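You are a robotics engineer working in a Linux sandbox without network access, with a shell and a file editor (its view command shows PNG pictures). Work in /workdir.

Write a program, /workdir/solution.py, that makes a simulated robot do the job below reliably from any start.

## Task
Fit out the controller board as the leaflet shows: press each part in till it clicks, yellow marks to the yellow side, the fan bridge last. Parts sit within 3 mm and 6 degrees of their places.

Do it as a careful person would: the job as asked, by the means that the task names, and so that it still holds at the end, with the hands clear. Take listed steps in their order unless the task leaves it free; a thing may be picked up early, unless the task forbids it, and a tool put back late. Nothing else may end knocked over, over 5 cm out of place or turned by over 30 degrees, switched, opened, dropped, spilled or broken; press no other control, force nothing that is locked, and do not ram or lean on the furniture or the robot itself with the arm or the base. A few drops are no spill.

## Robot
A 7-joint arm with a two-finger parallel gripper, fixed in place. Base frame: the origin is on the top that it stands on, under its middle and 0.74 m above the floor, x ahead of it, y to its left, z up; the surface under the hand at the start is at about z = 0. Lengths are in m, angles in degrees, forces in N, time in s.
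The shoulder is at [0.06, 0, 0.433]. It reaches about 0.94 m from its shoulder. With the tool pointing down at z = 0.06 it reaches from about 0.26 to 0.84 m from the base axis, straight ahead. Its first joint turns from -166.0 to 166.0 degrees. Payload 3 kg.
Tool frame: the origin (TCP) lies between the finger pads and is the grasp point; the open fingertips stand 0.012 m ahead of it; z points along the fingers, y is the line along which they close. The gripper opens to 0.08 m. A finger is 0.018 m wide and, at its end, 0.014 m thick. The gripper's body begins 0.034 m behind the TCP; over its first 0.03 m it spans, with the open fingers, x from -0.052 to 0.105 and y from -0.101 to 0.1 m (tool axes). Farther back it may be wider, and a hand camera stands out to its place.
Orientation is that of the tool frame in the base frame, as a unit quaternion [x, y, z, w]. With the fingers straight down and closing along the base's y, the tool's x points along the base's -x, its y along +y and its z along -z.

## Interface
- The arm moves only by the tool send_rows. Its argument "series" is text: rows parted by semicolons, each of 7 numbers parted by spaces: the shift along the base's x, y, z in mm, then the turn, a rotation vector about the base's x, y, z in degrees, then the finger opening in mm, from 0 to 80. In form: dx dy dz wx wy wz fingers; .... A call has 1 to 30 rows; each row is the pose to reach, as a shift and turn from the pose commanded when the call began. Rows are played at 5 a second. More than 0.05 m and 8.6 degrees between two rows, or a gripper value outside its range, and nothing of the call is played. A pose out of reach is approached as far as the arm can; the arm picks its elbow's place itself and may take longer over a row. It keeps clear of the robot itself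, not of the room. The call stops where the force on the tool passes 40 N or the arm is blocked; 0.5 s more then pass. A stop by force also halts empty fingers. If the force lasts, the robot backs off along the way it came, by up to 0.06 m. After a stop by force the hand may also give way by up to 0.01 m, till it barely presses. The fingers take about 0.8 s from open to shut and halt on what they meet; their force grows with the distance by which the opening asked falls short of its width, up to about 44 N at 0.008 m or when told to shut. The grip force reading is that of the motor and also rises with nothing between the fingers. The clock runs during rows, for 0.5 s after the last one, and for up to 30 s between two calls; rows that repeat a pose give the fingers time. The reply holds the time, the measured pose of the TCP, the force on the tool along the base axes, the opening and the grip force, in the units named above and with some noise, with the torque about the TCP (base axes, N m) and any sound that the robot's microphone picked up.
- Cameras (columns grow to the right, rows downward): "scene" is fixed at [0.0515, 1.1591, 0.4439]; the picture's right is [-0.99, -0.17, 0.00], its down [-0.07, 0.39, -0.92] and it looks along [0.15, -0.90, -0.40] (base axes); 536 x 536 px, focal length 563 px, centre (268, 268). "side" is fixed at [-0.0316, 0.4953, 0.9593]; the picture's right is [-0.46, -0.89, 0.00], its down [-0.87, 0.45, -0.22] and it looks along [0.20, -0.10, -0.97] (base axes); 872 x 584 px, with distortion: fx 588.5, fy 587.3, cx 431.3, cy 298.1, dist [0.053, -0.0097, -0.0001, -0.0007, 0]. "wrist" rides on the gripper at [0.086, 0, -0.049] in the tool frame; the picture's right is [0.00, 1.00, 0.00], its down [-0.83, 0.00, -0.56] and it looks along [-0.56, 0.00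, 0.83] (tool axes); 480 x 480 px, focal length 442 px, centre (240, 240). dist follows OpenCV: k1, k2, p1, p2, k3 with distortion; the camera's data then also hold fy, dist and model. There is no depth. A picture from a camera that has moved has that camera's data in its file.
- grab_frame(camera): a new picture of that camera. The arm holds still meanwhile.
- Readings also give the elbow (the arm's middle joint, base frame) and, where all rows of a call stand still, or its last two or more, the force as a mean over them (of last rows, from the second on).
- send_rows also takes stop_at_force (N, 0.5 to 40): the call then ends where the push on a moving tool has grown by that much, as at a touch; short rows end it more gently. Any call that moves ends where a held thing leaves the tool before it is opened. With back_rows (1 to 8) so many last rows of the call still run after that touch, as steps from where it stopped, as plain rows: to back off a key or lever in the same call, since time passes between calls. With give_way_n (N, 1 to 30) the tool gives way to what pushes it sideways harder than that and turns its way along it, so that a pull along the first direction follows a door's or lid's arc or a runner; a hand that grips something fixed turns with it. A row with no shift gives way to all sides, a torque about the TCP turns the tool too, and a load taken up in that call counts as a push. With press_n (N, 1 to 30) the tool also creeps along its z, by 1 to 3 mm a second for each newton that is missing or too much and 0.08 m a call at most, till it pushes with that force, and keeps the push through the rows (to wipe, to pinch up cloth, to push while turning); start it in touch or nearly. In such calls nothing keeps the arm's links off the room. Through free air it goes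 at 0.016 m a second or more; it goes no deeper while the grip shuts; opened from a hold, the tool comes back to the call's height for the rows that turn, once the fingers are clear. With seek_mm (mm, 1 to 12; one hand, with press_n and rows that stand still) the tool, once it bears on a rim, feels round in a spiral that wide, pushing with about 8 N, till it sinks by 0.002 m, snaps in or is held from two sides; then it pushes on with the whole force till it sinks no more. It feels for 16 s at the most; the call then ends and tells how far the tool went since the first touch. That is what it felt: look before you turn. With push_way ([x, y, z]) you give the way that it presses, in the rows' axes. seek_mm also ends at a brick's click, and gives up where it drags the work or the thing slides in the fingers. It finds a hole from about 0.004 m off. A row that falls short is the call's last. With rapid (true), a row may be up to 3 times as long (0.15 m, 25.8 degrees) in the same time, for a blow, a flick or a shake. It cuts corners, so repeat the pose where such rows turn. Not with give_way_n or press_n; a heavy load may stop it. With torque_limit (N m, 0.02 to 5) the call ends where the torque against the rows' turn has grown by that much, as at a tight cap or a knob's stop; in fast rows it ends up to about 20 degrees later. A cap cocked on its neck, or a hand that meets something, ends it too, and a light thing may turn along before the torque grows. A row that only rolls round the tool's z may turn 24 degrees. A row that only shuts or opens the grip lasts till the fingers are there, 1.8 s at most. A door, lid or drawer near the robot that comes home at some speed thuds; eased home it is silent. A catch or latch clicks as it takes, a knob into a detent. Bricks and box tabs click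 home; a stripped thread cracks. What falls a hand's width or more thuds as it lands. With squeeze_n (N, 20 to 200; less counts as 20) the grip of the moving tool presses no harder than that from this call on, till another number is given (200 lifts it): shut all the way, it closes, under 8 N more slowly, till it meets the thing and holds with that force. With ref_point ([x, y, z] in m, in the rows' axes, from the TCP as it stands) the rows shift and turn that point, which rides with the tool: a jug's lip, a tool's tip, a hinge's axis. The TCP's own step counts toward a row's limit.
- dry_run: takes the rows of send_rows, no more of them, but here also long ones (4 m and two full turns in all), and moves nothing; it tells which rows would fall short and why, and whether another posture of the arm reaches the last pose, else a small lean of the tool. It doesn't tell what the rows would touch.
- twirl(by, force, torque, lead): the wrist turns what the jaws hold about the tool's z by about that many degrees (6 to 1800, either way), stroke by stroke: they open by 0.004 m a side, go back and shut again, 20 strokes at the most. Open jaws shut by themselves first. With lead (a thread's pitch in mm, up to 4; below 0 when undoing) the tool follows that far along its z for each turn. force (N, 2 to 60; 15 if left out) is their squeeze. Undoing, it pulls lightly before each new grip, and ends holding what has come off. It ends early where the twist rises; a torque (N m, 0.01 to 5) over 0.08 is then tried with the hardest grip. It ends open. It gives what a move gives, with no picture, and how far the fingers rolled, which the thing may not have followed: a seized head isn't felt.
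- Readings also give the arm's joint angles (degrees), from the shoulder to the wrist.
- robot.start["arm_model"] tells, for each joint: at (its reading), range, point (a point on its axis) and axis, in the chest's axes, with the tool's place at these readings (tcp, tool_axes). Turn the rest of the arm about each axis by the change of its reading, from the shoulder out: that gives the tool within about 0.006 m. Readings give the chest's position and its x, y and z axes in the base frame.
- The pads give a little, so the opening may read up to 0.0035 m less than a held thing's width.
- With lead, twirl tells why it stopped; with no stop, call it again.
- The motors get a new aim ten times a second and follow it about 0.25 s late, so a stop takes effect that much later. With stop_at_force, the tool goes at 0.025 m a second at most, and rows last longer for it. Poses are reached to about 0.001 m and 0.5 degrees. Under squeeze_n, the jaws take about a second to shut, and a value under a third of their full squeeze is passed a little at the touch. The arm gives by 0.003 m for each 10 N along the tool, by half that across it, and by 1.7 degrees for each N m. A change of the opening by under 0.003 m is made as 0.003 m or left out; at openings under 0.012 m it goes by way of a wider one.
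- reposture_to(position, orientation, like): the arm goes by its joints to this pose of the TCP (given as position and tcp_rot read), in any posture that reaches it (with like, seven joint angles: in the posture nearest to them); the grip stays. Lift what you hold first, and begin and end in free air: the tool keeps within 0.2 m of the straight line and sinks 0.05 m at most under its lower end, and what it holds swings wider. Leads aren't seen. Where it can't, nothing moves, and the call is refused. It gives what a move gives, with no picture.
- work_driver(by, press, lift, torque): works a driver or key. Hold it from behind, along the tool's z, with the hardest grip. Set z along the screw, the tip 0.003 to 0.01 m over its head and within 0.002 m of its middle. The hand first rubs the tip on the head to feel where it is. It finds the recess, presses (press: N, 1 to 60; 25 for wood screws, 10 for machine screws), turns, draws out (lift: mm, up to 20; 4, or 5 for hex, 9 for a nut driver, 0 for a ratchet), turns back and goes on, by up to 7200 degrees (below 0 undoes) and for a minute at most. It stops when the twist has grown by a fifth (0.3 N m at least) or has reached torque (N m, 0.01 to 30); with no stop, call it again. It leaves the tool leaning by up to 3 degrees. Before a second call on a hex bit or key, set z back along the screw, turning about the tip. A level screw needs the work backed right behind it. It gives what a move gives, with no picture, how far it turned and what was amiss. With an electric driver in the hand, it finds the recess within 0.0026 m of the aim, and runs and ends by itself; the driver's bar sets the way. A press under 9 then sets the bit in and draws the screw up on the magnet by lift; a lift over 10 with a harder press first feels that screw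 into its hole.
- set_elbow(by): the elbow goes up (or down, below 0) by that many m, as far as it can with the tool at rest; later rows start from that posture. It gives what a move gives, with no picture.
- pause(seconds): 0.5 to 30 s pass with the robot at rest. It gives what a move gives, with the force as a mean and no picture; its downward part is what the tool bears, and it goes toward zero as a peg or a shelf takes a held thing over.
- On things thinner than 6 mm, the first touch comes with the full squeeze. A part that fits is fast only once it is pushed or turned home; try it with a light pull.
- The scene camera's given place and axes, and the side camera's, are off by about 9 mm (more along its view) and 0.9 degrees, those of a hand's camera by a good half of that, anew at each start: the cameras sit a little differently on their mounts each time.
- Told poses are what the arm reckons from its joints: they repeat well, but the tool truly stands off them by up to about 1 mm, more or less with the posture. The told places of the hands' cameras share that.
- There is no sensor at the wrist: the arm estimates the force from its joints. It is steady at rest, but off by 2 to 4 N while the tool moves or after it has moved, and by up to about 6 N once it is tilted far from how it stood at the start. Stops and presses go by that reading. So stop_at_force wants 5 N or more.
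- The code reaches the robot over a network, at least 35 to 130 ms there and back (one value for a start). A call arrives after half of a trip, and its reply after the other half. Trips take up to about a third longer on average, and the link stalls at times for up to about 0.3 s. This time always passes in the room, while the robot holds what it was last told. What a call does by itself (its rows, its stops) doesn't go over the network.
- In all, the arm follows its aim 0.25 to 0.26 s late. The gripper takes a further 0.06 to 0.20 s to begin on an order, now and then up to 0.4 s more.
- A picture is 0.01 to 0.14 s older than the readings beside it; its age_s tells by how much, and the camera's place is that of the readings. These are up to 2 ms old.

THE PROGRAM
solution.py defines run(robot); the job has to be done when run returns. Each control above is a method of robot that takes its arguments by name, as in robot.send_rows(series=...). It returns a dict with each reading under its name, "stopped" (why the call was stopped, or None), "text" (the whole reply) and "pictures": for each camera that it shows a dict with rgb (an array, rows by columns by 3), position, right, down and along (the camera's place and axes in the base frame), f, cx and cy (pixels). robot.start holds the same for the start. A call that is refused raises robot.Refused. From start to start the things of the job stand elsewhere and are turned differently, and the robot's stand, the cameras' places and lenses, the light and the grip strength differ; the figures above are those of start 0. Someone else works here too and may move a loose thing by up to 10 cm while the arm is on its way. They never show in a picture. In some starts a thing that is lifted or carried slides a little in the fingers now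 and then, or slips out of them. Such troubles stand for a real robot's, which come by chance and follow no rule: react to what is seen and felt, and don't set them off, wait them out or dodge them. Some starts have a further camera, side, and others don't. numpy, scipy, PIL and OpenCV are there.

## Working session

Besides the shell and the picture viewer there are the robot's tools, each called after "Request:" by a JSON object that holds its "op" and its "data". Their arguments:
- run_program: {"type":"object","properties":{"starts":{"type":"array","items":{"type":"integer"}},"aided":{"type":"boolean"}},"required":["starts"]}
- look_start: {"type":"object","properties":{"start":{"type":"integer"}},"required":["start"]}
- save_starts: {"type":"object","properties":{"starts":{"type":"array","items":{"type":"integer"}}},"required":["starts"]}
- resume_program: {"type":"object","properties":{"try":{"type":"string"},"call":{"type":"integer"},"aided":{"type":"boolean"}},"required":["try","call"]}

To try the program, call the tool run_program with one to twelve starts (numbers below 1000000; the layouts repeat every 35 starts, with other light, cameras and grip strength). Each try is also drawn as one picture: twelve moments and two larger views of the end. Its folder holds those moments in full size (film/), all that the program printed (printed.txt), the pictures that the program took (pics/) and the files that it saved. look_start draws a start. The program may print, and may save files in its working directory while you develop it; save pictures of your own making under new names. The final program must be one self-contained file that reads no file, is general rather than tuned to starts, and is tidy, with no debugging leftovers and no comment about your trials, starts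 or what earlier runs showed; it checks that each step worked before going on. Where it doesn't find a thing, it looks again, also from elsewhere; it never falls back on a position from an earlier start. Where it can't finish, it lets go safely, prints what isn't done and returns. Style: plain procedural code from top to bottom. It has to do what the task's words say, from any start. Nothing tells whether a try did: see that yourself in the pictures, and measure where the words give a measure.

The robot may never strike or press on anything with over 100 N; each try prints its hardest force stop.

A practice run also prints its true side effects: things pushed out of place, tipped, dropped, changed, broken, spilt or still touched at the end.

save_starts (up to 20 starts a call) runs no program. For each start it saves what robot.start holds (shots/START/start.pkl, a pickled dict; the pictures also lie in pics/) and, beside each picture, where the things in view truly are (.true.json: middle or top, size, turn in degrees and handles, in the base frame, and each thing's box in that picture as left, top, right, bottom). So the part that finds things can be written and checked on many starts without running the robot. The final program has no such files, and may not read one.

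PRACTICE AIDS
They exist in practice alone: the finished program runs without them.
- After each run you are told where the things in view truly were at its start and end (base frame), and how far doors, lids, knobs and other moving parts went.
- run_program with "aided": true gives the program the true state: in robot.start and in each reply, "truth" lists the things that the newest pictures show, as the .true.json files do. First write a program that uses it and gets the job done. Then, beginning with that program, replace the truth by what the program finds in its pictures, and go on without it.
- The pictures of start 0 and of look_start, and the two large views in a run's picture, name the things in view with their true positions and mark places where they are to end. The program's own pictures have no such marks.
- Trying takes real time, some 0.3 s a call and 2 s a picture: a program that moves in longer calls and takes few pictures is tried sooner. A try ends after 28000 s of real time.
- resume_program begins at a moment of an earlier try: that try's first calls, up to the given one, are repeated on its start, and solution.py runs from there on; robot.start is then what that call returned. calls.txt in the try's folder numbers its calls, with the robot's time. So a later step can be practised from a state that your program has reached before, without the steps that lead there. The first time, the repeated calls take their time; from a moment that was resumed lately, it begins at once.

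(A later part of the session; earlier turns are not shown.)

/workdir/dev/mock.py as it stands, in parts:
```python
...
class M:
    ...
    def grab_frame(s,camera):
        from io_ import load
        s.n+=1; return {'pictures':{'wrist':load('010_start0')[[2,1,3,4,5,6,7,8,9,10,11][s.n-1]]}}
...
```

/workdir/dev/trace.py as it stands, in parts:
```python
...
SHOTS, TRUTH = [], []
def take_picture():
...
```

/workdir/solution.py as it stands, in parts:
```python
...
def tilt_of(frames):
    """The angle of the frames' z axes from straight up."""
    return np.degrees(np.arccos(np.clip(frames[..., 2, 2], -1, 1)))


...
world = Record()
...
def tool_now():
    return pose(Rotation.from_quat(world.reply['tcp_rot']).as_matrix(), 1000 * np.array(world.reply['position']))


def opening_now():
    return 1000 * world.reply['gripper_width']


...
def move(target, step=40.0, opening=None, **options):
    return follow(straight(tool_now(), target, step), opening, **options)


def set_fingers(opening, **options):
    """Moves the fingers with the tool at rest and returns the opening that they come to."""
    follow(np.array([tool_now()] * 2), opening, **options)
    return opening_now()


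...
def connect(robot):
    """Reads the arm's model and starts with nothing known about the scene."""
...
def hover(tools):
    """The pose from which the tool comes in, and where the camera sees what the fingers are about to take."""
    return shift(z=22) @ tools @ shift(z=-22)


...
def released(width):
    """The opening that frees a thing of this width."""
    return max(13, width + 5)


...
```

```bash
cd /workdir; cut -c1-220 runs/044_start306/log.txt
```

```text
  rough fan bridge (-222.4 39.0 38.5) tilt 178 2761 
  seen fan bridge (-222.5 38.9 35.3) tilt 180 merit 2981.0 0.31  [p12 t0]
plan fan bridge lay w40 o50 c11.1 pick +30 place -44 at (-222.0 53.4 37.7) tilt 106 t=1415 [p12 t2]
  check moved [-0.8  0.1 -0.1] 0.0 [2501. 2505. 2343. 2264. 2352.] [0.32 0.32 0.31 0.31 0.31] [p13 t2]
  grip 38.9 of 40.0 room 1.0 off [-0.1 -0.8  0.2] 
   T before lower (-221.4 53.3 42.3) tilt 106 [(array([-221.3,   46. ,   39.8]), 45.0, 106)] F [-0.3, -1.0, 1.0] 
   > in row 10: the force on the tool changed by as much as was asked  [-0. -1.  2.] 
    lower 11.0 z 59.20 True 
   T before release (-221.7 53.3 38.2) tilt 106 grip [  0.  -20.7  12.7] [(array([-222. ,   45.3,   35.8]), 45.0, 106)] F [-0.2, -0.7, 2.1] 
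   T released [(array([-222. ,   45.3,   35.8]), 45.0, 107)] F [0.0, -0.6, 1.5] 
   T away [(array([-222. ,   45.3,   35.8]), 45.0, 107)] F [0.6, -2.3, 0.6] 
  seen fan bridge (-222.5 53.6 37.5) tilt 106 merit 1940.0 0.33  [p19 t3]
plan fan bridge seat w40 o50 c15.4 pick +58 place -48 at (0.0 32.0 46.0) tilt 0 t=1455 [p19 t5]
  check moved [0.7 0.1 0.1] 0.0 [1975. 1951. 1828. 1743. 1754.] [0.27 0.26 0.25 0.24 0.24] [p20 t5]
  grip 39.4 of 40.0 room 24.5 off [-0.  -0.7  0.2] 
  in hand [ 0.2 -0.   0.4] [ 0.2 -0.3 -0.2] q 0.42 [p21 t6]
  board [ 0.1 -0.1 -1.5] [-0.5  0.1 -0.1] q 0.16 
   > in row 10: it sank and bears again, or is held from two sides the tool went since the first touch: [-0.0004, 0.0003, -0.0013] | heard: snap [1. 2. 4.] 
  sought to [-0.3  0.1  1.9] of 8.0 clicks 1 width 39.4 
   T before release (-0.3 32.0 46.4) tilt 0 grip [  0.  -15.6  19.2] [(array([-0. , 31.3, 53.7]), -135.0, 0)] F [1.3, 1.7, 4.2] 
   T released [(array([-0. , 31.3, 53.7]), -135.0, 0)] F [1.1, 2.0, 2.9] 
   T away [(array([-0. , 31.3, 53.7]), -135.0, 0)] F [0.1, 3.3, 2.2] 
   > in row 8: the force on the tool changed by as much as was asked  [-1.  0.  2.] 
    lower 15.0 z 72.60 True 
  touch at 2.7 
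   > in row 10: the force on the tool changed by as much as was asked  [-0. -0.  6.] 
    lower 24.0 z 72.50 True 
  pressed to 2.6 clicks 1 
   > in row 8: the force on the tool changed by as much as was asked  [0. 0. 3.] 
    lower 15.0 z 72.60 True 
  touch at 2.9 
   > in row 10: the force on the tool changed by as much as was asked  [-1.  0.  8.] 
    lower 24.0 z 72.60 True 
  pressed to 2.9 clicks 1 
cpu 37 
```

```bash
cd /workdir; sed -n 841,861p runs/041_start306/calls.txt | awk '{printf "%s:%s:%s ", $1,$2,substr($4,1,4)}'; cat > dev/exp_rel.py <<'EOF'


def truth_now(tag):
    take_picture()
    print(tag, [(t['centre'], t['yaw'], t['tilt']) for t in TRUTH if 'bridge' in t['name']], 'F', world.reply['ft_force'], world.reply['position'], 'tilt %.0f' % (180 - tilt_of(tool_now())), opening_now())
def _run(robot):
    connect(robot); world.opening = 0
    print(robot.start['text'][:900])
    truth_now('start'); robot.grab_frame(camera='scene')
    set_fingers(released(opening_now() + 0.8)); truth_now('released')
    move(hover(tool_now()), 10); truth_now('away')
    set_fingers(80); truth_now('open')
EOF
cat src/s*.py dev/trace.py dev/exp_rel.py > solution.py
```

```text
841:1363.3:send 842:1365.6:repo 843:1365.7:grab 844:1368.1:send 845:1368.9:send 846:1369.8:send 847:1370.5:send 848:1372.4:send 849:1374.8:send 850:1376.0:repo 851:1381.4:repo 852:1382.4:repo 853:1383.8:send 854:1386.5:send 855:1387.8:send 856:1389.4:send 857:1391.0:send 858:1392.7:repo 859:1394.4:repo 860:1394.5:grab 861:1396.5:repo 
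```

```bash
cd /workdir; ls; ls dev src; wc -l dev/final_v1.py; diff <(cat dev/final_v1.py) solution.py | head -20
```

```text
__pycache__
all.txt
dev
log.txt
lst.py
pics
runs
shots
solution.py
src
src_v1
src_v2
src_v3
src_v4
src_v5
src_v6
start0
stats_.py
dev:
ba.py
base0.py
base1.py
build.sh
c1.py
cal.pkl
col1.py
coldata.pkl
crop.py
e1.py
e2.py
e3.py
e4.py
e5.py
e6.py
e7.py
e8.py
ed.py
exp_flip.py
exp_ins.py
exp_rel.py
exp_relay.py
exp_slide.py
final_v1.py
he0.npy
io_.py
lib.py
log.pkl
log.py
m2.py
m3.py
m4.py
m5.py
m_board.py
mock.py
mock0.py
mont.py
odd.py
parts_m.py
pics.py
pm2.py
pm3.py
poses.pkl
poses2.pkl
raw.py
scene.pkl
t1.py
t10.py
t11.py
t12.py
t13.py
t14.py
t15.py
t16.py
t17.py
t18.py
t19.py
t2.py
t20.py
t21.py
t22.py
t23.py
t24.py
t25.py
t26.py
t27.py
t28.py
t29.py
t3.py
t30.py
t31.py
t32.py
t33.py
t4.py
t40.py
t41.py
t42.py
t43.py
t5.py
t6.py
t7.py
t8.py
t9.py
tiles.py
trace.py
vis0.py

src:
s1_geometry.py
s2_models.py
s3_arm.py
s4_edges.py
s5_pictures.py
s6_colours.py
s7_search.py
s8_plans.py
s9_actions.py
1896 dev/final_v1.py
443a444
>     trace_reply() #D
512a514
>         note('  refused', str(__import__('sys').exc_info()[1])[:150], joints_now().round(), joints.round(), tool_now()[:3, 3].round(), tool[:3, 3].round()) #D
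514a517,518
>     trace_reply() #D
>     if abs(joints_now() - joints)[:4].max() > 20: note('! posture', joints.round(), joints_now().round()) #D
523a528
>     if postures is None: note('! no route') #D
1140a1146
>     note('  holder q %.2f' % quality) #D
1142a1149
>     part.says = 'holder', quality.round(2) #D
1222a1230
>     part.says = 'merit', values[best].round(), qualities[best].round(2) #D
1244a1253
>         note('  rough', part.kind.name, where(part.pose), round(part.merit)) #D
1266a1276,1277
>         note('  seen', new.kind.name, where(new.pose), *new.says, '' if new.sure else 'UNSURE') #D
>         keep(new.views, new, 'seen') #D
```

```bash
cd /workdir; cp solution.py dev/exp_rel_built.py; cp dev/final_v1.py solution.py; cat src/s9_actions.py
```

```text
# --------------------------------------------------------------------------------------------------- handling the parts

def go_exactly(target):
    for _ in range(3):
        if not move(target, 12) or alike(target, tool_now(), 0.2, 0.35):
            break


def lower(depth, force, step=1.0):
    """Goes straight down by that depth or till the force has grown by that much. True if something was felt."""
    move(shift(z=-depth) @ tool_now(), step, stop_at_force=force)
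    note('    lower %.1f' % depth, 'z %.2f' % tool_now()[2, 3], bool(world.reply['stopped'])) #D
    return bool(world.reply['stopped'])


def holding():
    return opening_now() > 2


def still_there(part, either_way):
    """Checks in a new picture that the part lies as expected, and corrects its place across the line of sight. Unless
    it may lie either way round, its yellow mark is checked too."""
    view, middle = among(take_picture(), others_than(part)), middle_of(part)
    sight = middle - camera_of(view)[:3, 3]
    pivot = pose(frame_along(sight / length(sight)), middle)
    x, y = grid(np.arange(-5, 5.1, 0.5), np.arange(-5, 5.1, 0.5))
    turned, swing = part.pose @ spin(z=[0] if either_way else [0, 180]), min(1, 30 / part.kind.radius)
    spread = [1, 1, 0.2, swing, swing, 2 * swing]
    frame, quality = track(part, view, turned, np.c_[x, y] @ pivot[:3, :2].T, pivot, spread)
    moved = apply(frame, part.kind.middle) - middle
    note('  check moved', moved.round(1), angle_between(frame, part.pose).round(), *TRACKED) #D
    keep([view], Record(kind=part.kind, pose=frame), 'check') #D
    if quality < 0.08 or length(moved) > (4.5 if quality > 0.15 else 3) or angle_between(frame, part.pose) > 12:
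        return False
    part.pose = pose(position=moved) @ part.pose
    return True


def draw_up():
    """Lifts the gripped part a little. Where its pins are wedged, keeps up a light pull till they slide out. False if
    they don't."""
    top = shift(z=18) @ tool_now()
    for _ in range(10):
        move(top, 2, stop_at_force=8)
        if not (world.reply['stopped'] and holding()):
            return True
        move(shift(z=4.5) @ tool_now())
        world.reply = world.robot.pause(seconds=12)
        note('! wedged', (tool_now() - top)[2, 3].round(1), world.reply['ft_force']) #D
    return False


def pick_up(plan):
    """Takes the part by the planned grip and lifts it a little. False if it isn't in the hand then."""
    part, offset = plan.part, invert(plan.part.pose) @ plan.pick
    if not travel(hover(plan.pick), plan.opening):
        return False
    either_way = plan.purpose != 'seat' or not part.kind.keyed
    if not still_there(part, either_way) and cost_of_failures(plan.pick[None])[0] == 0:
        return False
    target = part.pose @ offset
    room = lowest(target, fingers(plan.opening)) - apply(part.pose, part.kind.corners)[:, 2].min()
    if move(shift(z=2) @ target, 8, stop_at_force=12):
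        go_exactly(shift(z=-0.7 * (room < 1.5)) @ target)
        part.in_hand = pose(position=(invert(tool_now()) @ target)[:3, 3] * [1, 0, 1]) @ invert(plan.grip)
        width = set_fingers(0)
        note('  grip %.1f of %.1f' % (width, plan.width), 'room %.1f' % room, 'off', (tool_now() - target)[:3, 3].round(1)) #D
        plan.firm &= abs(width + 0.8 - plan.width) < 2.5
        if holding() and (plan.firm or plan.purpose not in ('seat', 'slot')) and draw_up():
            world.held = part
            return True
        set_fingers(max(plan.opening, width + 5))
    note('! no grip', (tool_now() - target)[:3, 3].round(1)) #D
    move(hover(target), 10)
    return False


def look_in_hand():
    """Measures in a new picture how the part sits between the fingers, and gives the picture."""
    part, picture = world.held, take_picture()
    view, pads = among(picture, []), invert(part.in_hand) @ shift(z=8)
    part.pose = picture.tool @ part.in_hand
    spread = [0.3, 0.4, 0.3, 0.5, 1, 0.5]
    frame, quality = fit_edges(part.kind.model, [view], part.pose, spread, [4, 3, 2, 1.5, 1], pads)
    d = invert(pads) @ invert(part.pose) @ frame @ pads; note('  in hand', d[:3, 3].round(1), turn_vector(d).round(1), 'q %.2f' % quality) #D
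    keep([view], Record(kind=part.kind, pose=frame), 'hand') #D
    if quality > 0.1:
        part.pose, part.in_hand = frame, invert(picture.tool) @ frame
    return picture


def seen_goal(picture, goal):
    """A place on the board, corrected so that the board round it agrees with the picture."""
    view = among(picture, world.parts, slice(0))
    guess, pivot = slide_onto_edges(BOARD, view, world.board, 10), invert(world.board) @ goal
    frame, quality = fit_edges(BOARD, [view], guess, [2, 2, 1.5, 0.3, 0.3, 0.4], [5, 3, 2, 1.5, 1], pivot)
    d = invert(goal) @ frame @ pivot; note('  board', d[:3, 3].round(1), turn_vector(d).round(1), 'q %.2f' % quality) #D
    keep([view], Record(kind=Record(model=BOARD, middle=pivot[:3, 3], radius=25, name='board'), pose=frame), 'board') #D
    return frame @ pivot if quality > 0.12 else goal


def let_go():
    part = world.held
    part.pose, part.sure, world.held = tool_now() @ part.in_hand, False, None
    set_fingers(released(opening_now() + 0.8))
    away = hover(tool_now())
    if not move(away, 10):
        move(away, 10, stop_at_force=15)


def put_down(plan):
    """Lowers the part till it touches, and leaves it there. False if the hand has no room for that."""
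    if plan.purpose == 'stand':
        look_in_hand()
    if plan.purpose != 'back' and not fits(plan):
        return False
    if move(shift(z=5) @ plan.goal @ invert(world.held.in_hand), 4, stop_at_force=10):
        lower(11, 6, 0.7)
    let_go()
    return True


def dip_in(plan):
    """Dips the held part here and there across a holder's slot till it sinks in, and leaves it there. False if it
    doesn't sink in."""
    part, depth = world.held, -world.held.kind.corners[:, 2].min()
    look_in_hand()
    for aside in np.array([1, -0.4, 2.4, -1.8, 3.8]) * np.copysign(1, part.in_hand[2, 1]):
        if not fits(plan):
            break
        go_exactly(shift(z=depth + 2.5) @ plan.goal @ shift(y=aside) @ invert(part.in_hand))
        lower(depth + 2, 6, 0.7)
        note('  dipped at %.1f to %.1f' % (aside, height_over(plan.goal))) #D
        if height_over(plan.goal) < depth / 2:
            let_go()
            return True
        move(shift(z=depth + 3.5 - height_over(plan.goal)) @ tool_now())
    return False


def press_on(part, spot):
    """Presses with the shut fingertips on a spot of a part that is in its slot. Gives how far the spot then stands
    above its seated height: infinite if the part isn't felt there, and None if the hand can't get there."""
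    depth = -part.kind.corners[:, 2].min()
    tools = pose(position=apply(part.pose, spot)) @ tool_pose(np.arange(0, 360, 15), 0) @ shift(z=-12)
    cost = cost_of_room(tools, 0, obstacles(part)) + cost_of_reach(tools) + 0.02 * angle_between(tools, tool_now())
    tool, height = tools[cost.argmin()], np.inf
    if cost.min() == np.inf or not travel(shift(z=depth + 20) @ tool, 0):
        note('! no press') #D
        return None
    go_exactly(shift(z=depth + 3) @ tool)
    if lower(depth + 7, 6, 1.5) and -2 < (tool_now() - tool)[2, 3] < depth + 1.5:
        note('  touch at %.1f' % (tool_now() - tool)[2, 3]) #D
        lower(depth + 16, 34, 1.5)
        height = (tool_now() - tool)[2, 3]
    note('  pressed to %.1f' % (tool_now() - tool)[2, 3], 'clicks', world.clicks) #D
    move(shift(z=depth + 20) @ tool, 15)
    return height


def press_home(part):
    """Presses a part till it has clicked and is down. Where the hand can't get at it, the click has to do."""
    spots = [(-85, 0, 13), (85, 0, 13)] if part.kind.radius > 50 else [(0, 0, part.kind.corners[:, 2].max())]
    for _ in range(3):
        heights = [press_on(part, spot) for spot in spots]
        if np.inf in heights:
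            return False
        if world.clicks > 0 and None not in heights and max(heights) < 3.2:
            return True
    return world.clicks > 0 and None in heights


def height_over(goal):
    return (tool_now() @ world.held.in_hand - goal)[2, 3]


def insert(plan):
    """Feels for the socket's slot with the held part and presses it home. False if it's still in the hand then."""
    part, depth = world.held, -world.held.kind.corners[:, 2].min()
    for twist in (0, 1, -1):
        go_exactly(shift(z=depth + 4) @ plan.goal @ invert(part.in_hand))
        if not holding():
            break
        goal, world.clicks = seen_goal(look_in_hand(), plan.goal), 0
        if not fits(plan):
            break
        go_exactly(shift(z=depth + 1.5) @ goal @ spin(z=twist * 50 / part.kind.radius) @ invert(part.in_hand))
        send(rows_text(tool_now(), np.array([tool_now()] * 10), 0), press_n=30, seek_mm=2.5, push_way=[0, 0, -1])
        note('  sought to', (invert(goal) @ tool_now() @ part.in_hand)[:3, 3].round(1), 'of', depth, 'clicks', world.clicks, 'width %.1f' % opening_now()) #D
        if holding() and (world.clicks > 0 or height_over(goal) < depth - 1.5):
            let_go()
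            part.pose = goal
            part.sure = part.seated = press_home(part)
            return True
        move(shift(z=max(4, depth + 4 - height_over(goal))) @ tool_now())
    return False


def fits(plan):
    """Whether the part is still held, and the hand has room at the planned place as the part sits in it now."""
    tools = (plan.goal @ invert(world.held.in_hand))[None]
    room = clearance(tools, hand(opening_now()), obstacles(world.held), 2)[0]
    return holding() and room > -1.5 and reachable(tools)[0][0]


def carry_out(plan, seat):
    """Brings the part to the planned place. If that fails, finds another for the grip as it is, or puts it back."""
    part, back = plan.part, Record(purpose='back', goal=plan.part.pose, firm=False)
    note('plan', part.kind.name, describe(plan), 't=%.0f' % world.reply['time_s']) #D
    if not pick_up(plan):
        world.failures.append(plan.pick)
    for attempt in range(4):
        if not world.held:
            break
        arrived = holding() and travel(shift(z=18) @ plan.goal @ invert(part.in_hand))
        deliver = {'seat': insert, 'slot': dip_in}.get(plan.purpose, put_down)
        if holding() and (arrived or plan is back) and deliver(plan):
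            break
        if holding():
            world.failures.append(plan.place)
            grip = Record(width=opening_now(), opening=0, frame=tool_now() @ part.in_hand, firm=True,
                          poses=invert(part.in_hand)[None], cost=np.zeros(1))
            plan = attempt < 2 and best_plan(part, [grip], None if plan.purpose == 'seat' else seat) or back
            note('! replan', 'back' if plan is back else describe(plan)) #D
        else:
            note('! dropped') #D
            part.pose, world.held = pose(position=[*tool_now()[:2, 3], KIT_TOP]), None
    if not part.seated:
        find_again(part)


def slide_free(part):
    """Sets the shut fingertips lightly on a part that can't be gripped and slides it to a more open place."""
    plan = slide_plan(part)
    note('! slide', part.kind.name, where(part.pose), plan and where(plan.slide @ part.pose)) #D
    if plan and travel(shift(z=25) @ plan.tool, 0):
        go_exactly(shift(z=25) @ plan.tool)
        if lower(29, 6, 1.5):
            move(shift(z=-1.5) @ tool_now())
            move(plan.slide @ tool_now(), 3, stop_at_force=20)
            part.pose, part.sure = plan.slide @ part.pose, False
        move(shift(z=25) @ tool_now(), 10)
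    find_again(part)


def clear_away(other, place):
    """Looks closely at a loose part that is in the way and, if it's really there, takes it away from a place."""
    plan = other.sure and plan_for(other, None, place)
    if plan:
        carry_out(plan, None)
    else:
        inspect(other)


def fit(name, seat):
    """Brings a part of this kind into its seat, in as many moves as it takes."""
    world.failures, world.laid, seated = [], 0, world.board @ shift(*seat)
    for _ in range(16):
        part = find(name)
        if not part:
            return False
        plan = plan_for(part, seat)
        hindered = plan and plan.purpose != 'seat' and tilt_of(part.pose) < 5
        others = loose_parts_near(part, seated, 70 if hindered else 8)
        if others:
            note('! by the seat:', others[0].kind.name, where(others[0].pose), others[0].sure) #D
            clear_away(others[0], seated[:3, 3])
        elif plan:
            carry_out(plan, seat)
            world.laid = (world.laid + 1) * (plan.purpose == 'lay')
            if part.seated:
                return True
        else:
            other = in_the_way_of(part, seat)
            note('! no plan for', name, where(part.pose), 'in the way', other and other.kind.name) #D
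            if other:
                clear_away(other, middle_of(part))
            else:
                slide_free(part)
    return False


def explore():
    """Finds the board, what stands round it, and the loose parts. False if the board isn't found."""
    pictures = learn_scene() or learn_scene()
    if not pictures:
        return False
    learn_white(pictures)
    foot = find_leaflet(pictures)
    world.leaflet = world.board @ shift(y=240) if foot is None else foot
    if foot is not None:
        world.furniture[1] = leaflet_solids(foot @ shift(y=-3), 215)
    world.furniture.append(cloth_solids(pictures))
    dump(pictures) #D
    survey(pictures)
    return True


def withdraw():
    """Sets down what may still be held, and takes the open hand up and clear."""
    if world.held:
        lower(tool_now()[2, 3], 6, 2)
        let_go()
    move(shift(z=max(0, 200 - tool_now()[2, 3])) @ tool_now(), stop_at_force=15)
    set_fingers(80)


def run(robot):
    connect(robot)
    prepare_kinds()
    undone = list(STEPS)
    try:
        if explore():
            while undone and fit(undone[0][0], undone[0][1:]):
                undone.pop(0)
    except robot.Refused as refusal:
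        print(f'The robot refused a move: {refusal}')
    withdraw()
    print('Not fitted: ' + ', '.join(step[0] for step in undone) if undone else 'All parts are fitted.')
```

```bash
cd /workdir; cat src/s8_plans.py
```

```text
# ------------------------------------------------------------------------------------------------------------- planning

def grips_on(kind, limits, axis, cost):
    """Tool poses in the part's frame that hold a box of it along one axis, each with a cost."""
    low, high = np.reshape(limits, (3, 2)).T
    closing, down = np.eye(3)[axis], np.array([0, 1, 0] if axis == 2 else [0, 0, -1])
    width, size = (high - low)[axis], (high - low) * (1 - closing)
    middle = pose(np.array([np.cross(closing, down), closing, down]).T, (low + high) / 2)
    turns = (middle @ spin(z=[0, 180])[:, None] @ spin(y=np.arange(-180, 180, 3))).reshape(-1, 4, 4)
    face = (low + high) / 2 + size * (np.arange(100)[:, None] * [0.819173, 0.671044, 0.5497] % 1 - 0.5)
    across, _, along = np.moveaxis(apply(invert(turns), face), 2, 0)
    depth, side = grid(np.arange(3, 20, 1.1), np.linspace(-1, 1, 9))
    x, z = side * (across.max(1, keepdims=True) + 2), along.min(1, keepdims=True) + depth - 12
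    covered = (abs(across[:, None] - x[..., None]) < 9) & (abs(along[:, None] - z[..., None] - 2.5) < 9.5)
    area = covered.mean(2) * np.prod(size + closing)
    which, spot = np.nonzero(area > 12)
    poses = turns[which] @ shift(x[which, spot], 0, z[which, spot])
    free = clearance(poses, hand(width + 3), solids(kind.body + kind.pins), 2) > 1.3
    cost = cost + 40 / np.sqrt(area[which, spot]) + 0.05 * abs(x[which, spot])
    return Record(width=width, axis=axis, turns=turns, which=which[free], poses=poses[free], cost=cost[free])


def grips(kind):
    """The grips on each pair of a kind's faces, worked out when they are first needed."""
    if kind.grips is None:
        whole = np.c_[kind.corners.min(0), kind.corners.max(0)]
        if kind.radius > 50:
            faces = [(kind.body[0], 0, 0), (kind.body[0], 1, 2), ((30, 45, -9, 9, 9, 13), 1, 4),
                     ((-45, -30, -9, 9, 9, 13), 1, 4)]
        else:
            faces = [(limits, axis, axis + index) for index, limits in enumerate(kind.body) for axis in (0, 1)]
            faces.append((kind.body[0][:4] + tuple(whole[2]), 2, 7))
        kind.grips = [grips_on(kind, *face) for face in faces]
    return kind.grips


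def cost_of_room(tools, opening, blocks):
    """A cost that grows as the hand comes close to things, and is infinite where it would touch them."""
    tips, body = clearance(tools, fingers(opening), blocks, 2), np.zeros(len(tools))
    body[tips > 0.3] = clearance(tools[tips > 0.3], HAND_BODY, blocks, 8)
    return np.where(body > 2, 1.2 * (2 - tips) + 0.6 * (8 - body) + 0.02 * (180 - tilt_of(tools)), np.inf)


def cost_of_reach(tools):
    """A cost that grows with awkward postures and near the robot's own body, and is infinite out of reach."""
    able, joints = reachable(tools)
    spare = np.minimum(joints - world.arm.range[:, 0], world.arm.range[:, 1] - joints)
    cost = 0.06 * np.maximum(0, abs(joints[:, 2]) - 10) + 0.15 * np.maximum(0, 14 - spare).sum(1)
    return np.where(able, cost + 0.15 * (30 - clearance(tools, HAND_BODY, STAND, 30)), np.inf)


def lowest(frames, body):
    """The height of the lowest corner of a body in each frame."""
    return (frames[..., 2, :3] @ box_corners(body).reshape(-1, 3).T).min(-1) + frames[..., 2, 3]


def hover(tools):
    """The pose from which the tool comes in, and where the camera sees what the fingers are about to take."""
    return shift(z=22) @ tools @ shift(z=-22)


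def picks(part, skews=(0,)):
    """The grips that can be taken where the part lies, in groups of the same width and opening. Where the faces lean,
    the hand may also lean less than they do. Grips that are skewed against the faces aren't firm."""
    blocks, groups, middle = obstacles(part), [], pose(position=middle_of(part))
    outline = apply(invert(middle) @ part.pose, part.kind.corners)
    for grip in grips(part.kind):
        closing = part.pose[:3, grip.axis]
        slope = np.degrees(np.arcsin(np.clip(closing[2], -1, 1)))
        hinge = np.cross(closing, [0, 0, -1]) * np.sign(slope) / max(np.hypot(*closing[:2]), 1e-6)
        eases = sorted({0, min(abs(slope), 25) * (abs(slope) > 6)}) if abs(slope) < 55 else []
        for ease, skew in zip(*grid(eases, skews)):
            turned = spin(z=skew) @ pose(turn(ease * hinge))
            frame = middle @ turned @ invert(middle) @ part.pose
            width = 2 * abs(outline @ frame[:3, grip.axis]).max() if skew else grip.width
            reach = np.full(len(grip.turns), np.inf)
            steep = (tilt_of(frame @ grip.turns) > 112) & (width < 65)
            tools = frame @ grip.turns[steep] @ shift(z=-8)
            reach[steep] = np.maximum(cost_of_reach(tools), cost_of_reach(hover(tools)))
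            index = np.nonzero(reach[grip.which] < np.inf)[0]
            index = index[lowest(frame @ grip.poses[index], hand(width)) > 0]
            for spare, extra in ((10, 0), (5, 3)):
                opening = max(13, width + spare + 0.25 * ease)
                cost = cost_of_room(frame @ grip.poses[index], opening, blocks) + extra + 0.15 * (ease + abs(skew))
                free = index[cost < np.inf]
                groups.append(Record(width=width, opening=opening, frame=frame, poses=grip.poses[free], firm=not skew,
                                     cost=cost[cost < np.inf] + grip.cost[free] + reach[grip.which[free]]))
                index = index[cost == np.inf]
    return [group for group in groups if len(group.poses)]


def kit_places(part, next_tools, away_from):
    """Free places on the kit, turned every way, from which the hand can take the part again in the given ways."""
    size, blocks = part.kind.radius, obstacles(part)
    x, y, heading = grid(np.arange(-282, 283, 12), np.arange(-86, 107, 12), np.arange(0, 360, 15))
    places = world.board @ shift(x, y, KIT_TOP) @ spin(z=heading)
    if away_from is not None:
        places = places[length(places[:, :3, 3] - away_from) > 110 + size]
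    plot = solids([(-24, 24, -size - 4, size + 4, 2, 30) if size > 50 else (-17, 17, -17, 17, 2, 30)])
    places = places[clearance(places, plot, blocks, 1) > 0]
    corners = abs(apply(invert(world.board) @ places, box_corners(plot)[0] * 0.7) - (0, 10, 0)).max(1)
    margin = np.minimum(300 - corners[:, 0], 110 - corners[:, 1])
    some = RANDOM.permutation(np.nonzero(margin > -3)[0])[:2500]
    places = places[some]
    cost = 0.004 * length(places[:, :3, 3] - middle_of(part)) + 0.15 * np.maximum(0, 10 - margin[some])
    for tool in next_tools:
        cost = cost + cost_of_room(places @ tool, 52 if size > 50 else 38, blocks)
    places, cost = places[cost < np.inf], cost[cost < np.inf]
    cost = cost + cost_of_reach(places @ next_tools[0])
    return places[cost < np.inf], cost[cost < np.inf]


def slot_places(part):
    """Free places in the long slots of the drivers' holders from which the hand can take the part by its faces."""
    slots = [shift(x, y + row, HOLDER_TOP) for name, x, y in HOLDERS if 'driver' in name for row in SOCKETS[name][5]]
    places, blocks = (world.board @ np.array(slots)[:, None] @ spin(z=[0, 180])).reshape(-1, 4, 4), obstacles(part)
    places = places[clearance(shift(z=2) @ places, solids(part.kind.body), blocks, 1) > 0]
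    tools = places @ shift(z=16) @ tool_pose(0, 0)
    cost = np.min([cost_of_room(tools @ spin(z=way), 15, blocks) + cost_of_reach(tools @ spin(z=way))
                   for way in (0, 180)], 0)
    return places[cost < np.inf], cost[cost < np.inf]


def set_down(kind, turns):
    """The turned poses moved so that the part's middle is over the origin and its lowest corner is at zero."""
    middles = apply(turns, kind.middle)
    return shift(-middles[:, 0], -middles[:, 1], -apply(turns, kind.corners)[..., 2].min(1)) @ turns


def goals(part, seat, away_from):
    """What can be done with a part, the most useful first: to seat it, to stand it in the slot of an empty holder or on
    its pins, or to lay it down. Gives the purpose, places with their costs, and the part's poses at a place."""
    kind, tilt = part.kind, tilt_of(part.pose)
    if seat and (kind.slim or tilt < 40):
        places = world.board @ shift(*seat) @ spin(z=[0] if kind.keyed else [0, 180])
        yield 'seat', places, np.zeros(len(places)), np.eye(4)[None]
    if seat and kind.flat:
        yield ('slot', *slot_places(part), np.eye(4)[None])
    if kind.tipping:
        lean, way = grid(np.linspace(-1, 1, 5) * kind.tipping, (0, 90))
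        yield ('stand', *kit_places(part, shift(z=26) @ tool_pose(np.array([0, 90]), 0), away_from),
               set_down(kind, spin(y=lean) @ spin(z=way)))
    tilts = tilt_of(kind.rests).round()
    for rest in sorted(set(tilts[(tilts > 0) & (tilts < max(tilt + 20, 110))] // 30)):
        turns = set_down(kind, kind.rests[tilts // 30 == rest])
        height = max(16.5, apply(turns[0], kind.middle)[2] + 6)
        again = shift(z=height) @ tool_pose(0, min(54, tilt_of(turns[0])))
        yield ('lay', *kit_places(part, again[None], away_from), turns)


def released(width):
    """The opening that frees a thing of this width."""
    return max(13, width + 5)


def alike(first, second, angle=10, distance=15):
    return (angle_between(first, second) < angle) & (length((first - second)[..., :3, 3]) < distance)


def cost_of_failures(tools):
    """A cost for tool poses like those that have failed; after three failures it's infinite."""
    count = sum((alike(tools, failed) for failed in world.failures), np.zeros(len(tools)))
    return np.where(count < 3, 5 * count, np.inf)


def pairings(part, group, purpose, places, place_cost, turns):
    """The best ways to take the part by a grip of the group and bring it to a place."""
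    grip, way = grid(np.arange(len(group.poses)), np.arange(len(turns)))
    tools, seating = turns[way] @ group.poses[grip], purpose in ('seat', 'slot')
    tips, body = lowest(tools, fingers(group.width)), lowest(tools, HAND_BODY)
    cost = (group.cost + cost_of_failures(group.frame @ group.poses))[grip]
    if seating:
        cost += 0.12 * (180 - tilt_of(tools)) + 5 * np.maximum(0, tools[:, 2, 0] - 0.3)
        fit = np.full(len(tools), group.firm and not (purpose == 'seat' and part.kind.flat and group.width > 8))
    else:
        cost += 0.3 * np.maximum(0, 6 - body) + 1.2 * np.maximum(0, 2 - tips)
        same_side = turns[way, 2, :3] @ part.pose[2, :3] > 0.9
        cost += 0.3 * tilt_of(turns[way]) if purpose == 'stand' else 8 * world.laid * same_side
        fit = (tips > 0.3) & (body > -9) & (group.firm | same_side)
    fit &= tilt_of(tools) > 115
    pair, place = grid(np.nonzero(fit)[0][np.argsort(cost[fit])][:6000 if seating else 250], np.arange(len(places)))
    some = RANDOM.permutation(len(pair))[:6000]
    pair, place = pair[some], place[some]
    ends = places[place] @ tools[pair]
    total = cost[pair] + place_cost[place] + cost_of_failures(ends)
    total += cost_of_room(ends, released(group.width), obstacles(part))
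    some = np.argsort(total)[:min(400, (total < np.inf).sum())]
    total[some] += cost_of_reach(hover(ends[some]))
    return [Record(part=part, purpose=purpose, cost=total[i], width=group.width, opening=group.opening, firm=group.firm,
                   pick=group.frame @ group.poses[grip[pair[i]]], grip=group.poses[grip[pair[i]]], place=ends[i],
                   goal=places[place[i]] @ turns[way[pair[i]]]) for i in some if total[i] < np.inf]


def passable(tool, width, opening, blocks):
    """Whether the hand gets from this pose to its hover pose when open, and straight up when shut."""
    ways = straight(tool, hover(tool), 12), shift(z=[0, 9, 18]) @ tool
    gaps = [clearance(way, hand(apart), blocks, 2).min() for way, apart in zip(ways, (opening, width))]
    return min(gaps) > 0 and reachable(np.concatenate(ways))[0].all()


def best_plan(part, groups, seat, away_from=None):
    """The best move that brings the part nearer to its seat, or away from a point. None if there is none."""
    blocks = obstacles(part)
    for goal in goals(part, seat, away_from) if groups else []:
        barred = []
        for plan in sorted((plan for group in groups for plan in pairings(part, group, *goal)), key=lambda p: p.cost):
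            ends = [(plan.place, released(plan.width))] + [(plan.pick, plan.opening)] * (not world.held)
            like_barred = any(alike(tool, np.reshape(barred, (-1, 4, 4)), 4, 3).any() for tool, _ in ends)
            if len(barred) < 80 and not like_barred:
                blocked = [tool for tool, opening in ends if not passable(tool, plan.width, opening, blocks)]
                if not blocked:
                    return plan
                barred += blocked
    return None


def plan_for(part, seat, away_from=None):
    """A move for a part that lies loose, with a firm grip if possible. None if it can't be lifted."""
    gaps = clearance(shift(z=[0, 9, 18]) @ part.pose, solids(part.kind.body), obstacles(part), 1)
    if gaps[1:].min() < min(gaps[0], 0) - 1.5:
        return None
    return (best_plan(part, picks(part), seat, away_from)
            or best_plan(part, picks(part, np.r_[-49:0:7, 7:50:7]), seat, away_from))


def slide_plan(part):
    """For a part that can't be gripped: a pose of the shut hand on its top, and a shift that takes it from there to a
    place where the fingers have more room. None if there is none."""
    blocks, corners = obstacles(part), apply(part.pose, part.kind.corners)
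    top, foot = corners[corners[:, 2] > corners[:, 2].max() - 1.5], shift(*middle_of(part)[:2], corners[:, 2].min())
    x, y, heading = grid((-7, 0, 7), (-12, -6, 0, 6, 12), np.arange(0, 360, 15))
    tools = pose(position=top.mean(0)) @ tool_pose(heading, 0) @ shift(x, y, -12)
    cost = cost_of_room(tools, 0, blocks) + cost_of_reach(tools) + 0.3 * np.hypot(x, y)
    tools = tools[np.argsort(cost)[:min(20, (cost < np.inf).sum())]]
    distance, way = grid((20, 32, 45), np.radians(np.arange(0, 360, 15)))
    slides = shift(distance * np.cos(way), distance * np.sin(way))
    slides = slides[clearance(slides @ foot, solids([(-1, 1, -1, 1, -5, -3)]), blocks, 1) < 0]
    tries, opening = foot @ shift(z=14) @ tool_pose(np.arange(0, 360, 15), 0), min(2 * part.kind.radius + 8, 55)
    room = np.array([(cost_of_room(slide @ tries, opening, blocks) < np.inf).sum() for slide in slides])
    for slide in slides[np.argsort(-room, kind='stable')]:
        steps = straight(np.eye(4), slide, 3)
        gaps = clearance(shift(z=2) @ np.r_[[np.eye(4)], steps] @ part.pose, solids(part.kind.body), blocks, 1)
        for tool in tools if gaps.min() > min(gaps[0], 0) - 0.5 else []:
            if cost_of_room(steps @ tool, 0, blocks).max() < np.inf and reachable(steps @ tool)[0].all():
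                return Record(part=part, tool=tool, slide=slide)
    return None


def loose_parts_near(part, frame, reach):
    """The other loose parts that would be within reach of this one if it had this pose, the nearest first."""
    gaps = {other: clearance(frame[None], solids(part.kind.body), part_solids(other), reach)[0]
            for other in others_than(part) if not other.seated and (other.sure or other.merit > 20)}
    return sorted((other for other in gaps if gaps[other] < reach), key=gaps.get)


def in_the_way_of(part, seat):
    """A loose part without which, and those that lie nearer, this one could be moved. None if there is none."""
    everything = world.parts
    for other in loose_parts_near(part, part.pose, 130)[:4]:
        world.parts = others_than(other)
        if plan_for(part, seat):
            world.parts = everything
            return other
    world.parts = everything
    return None
```

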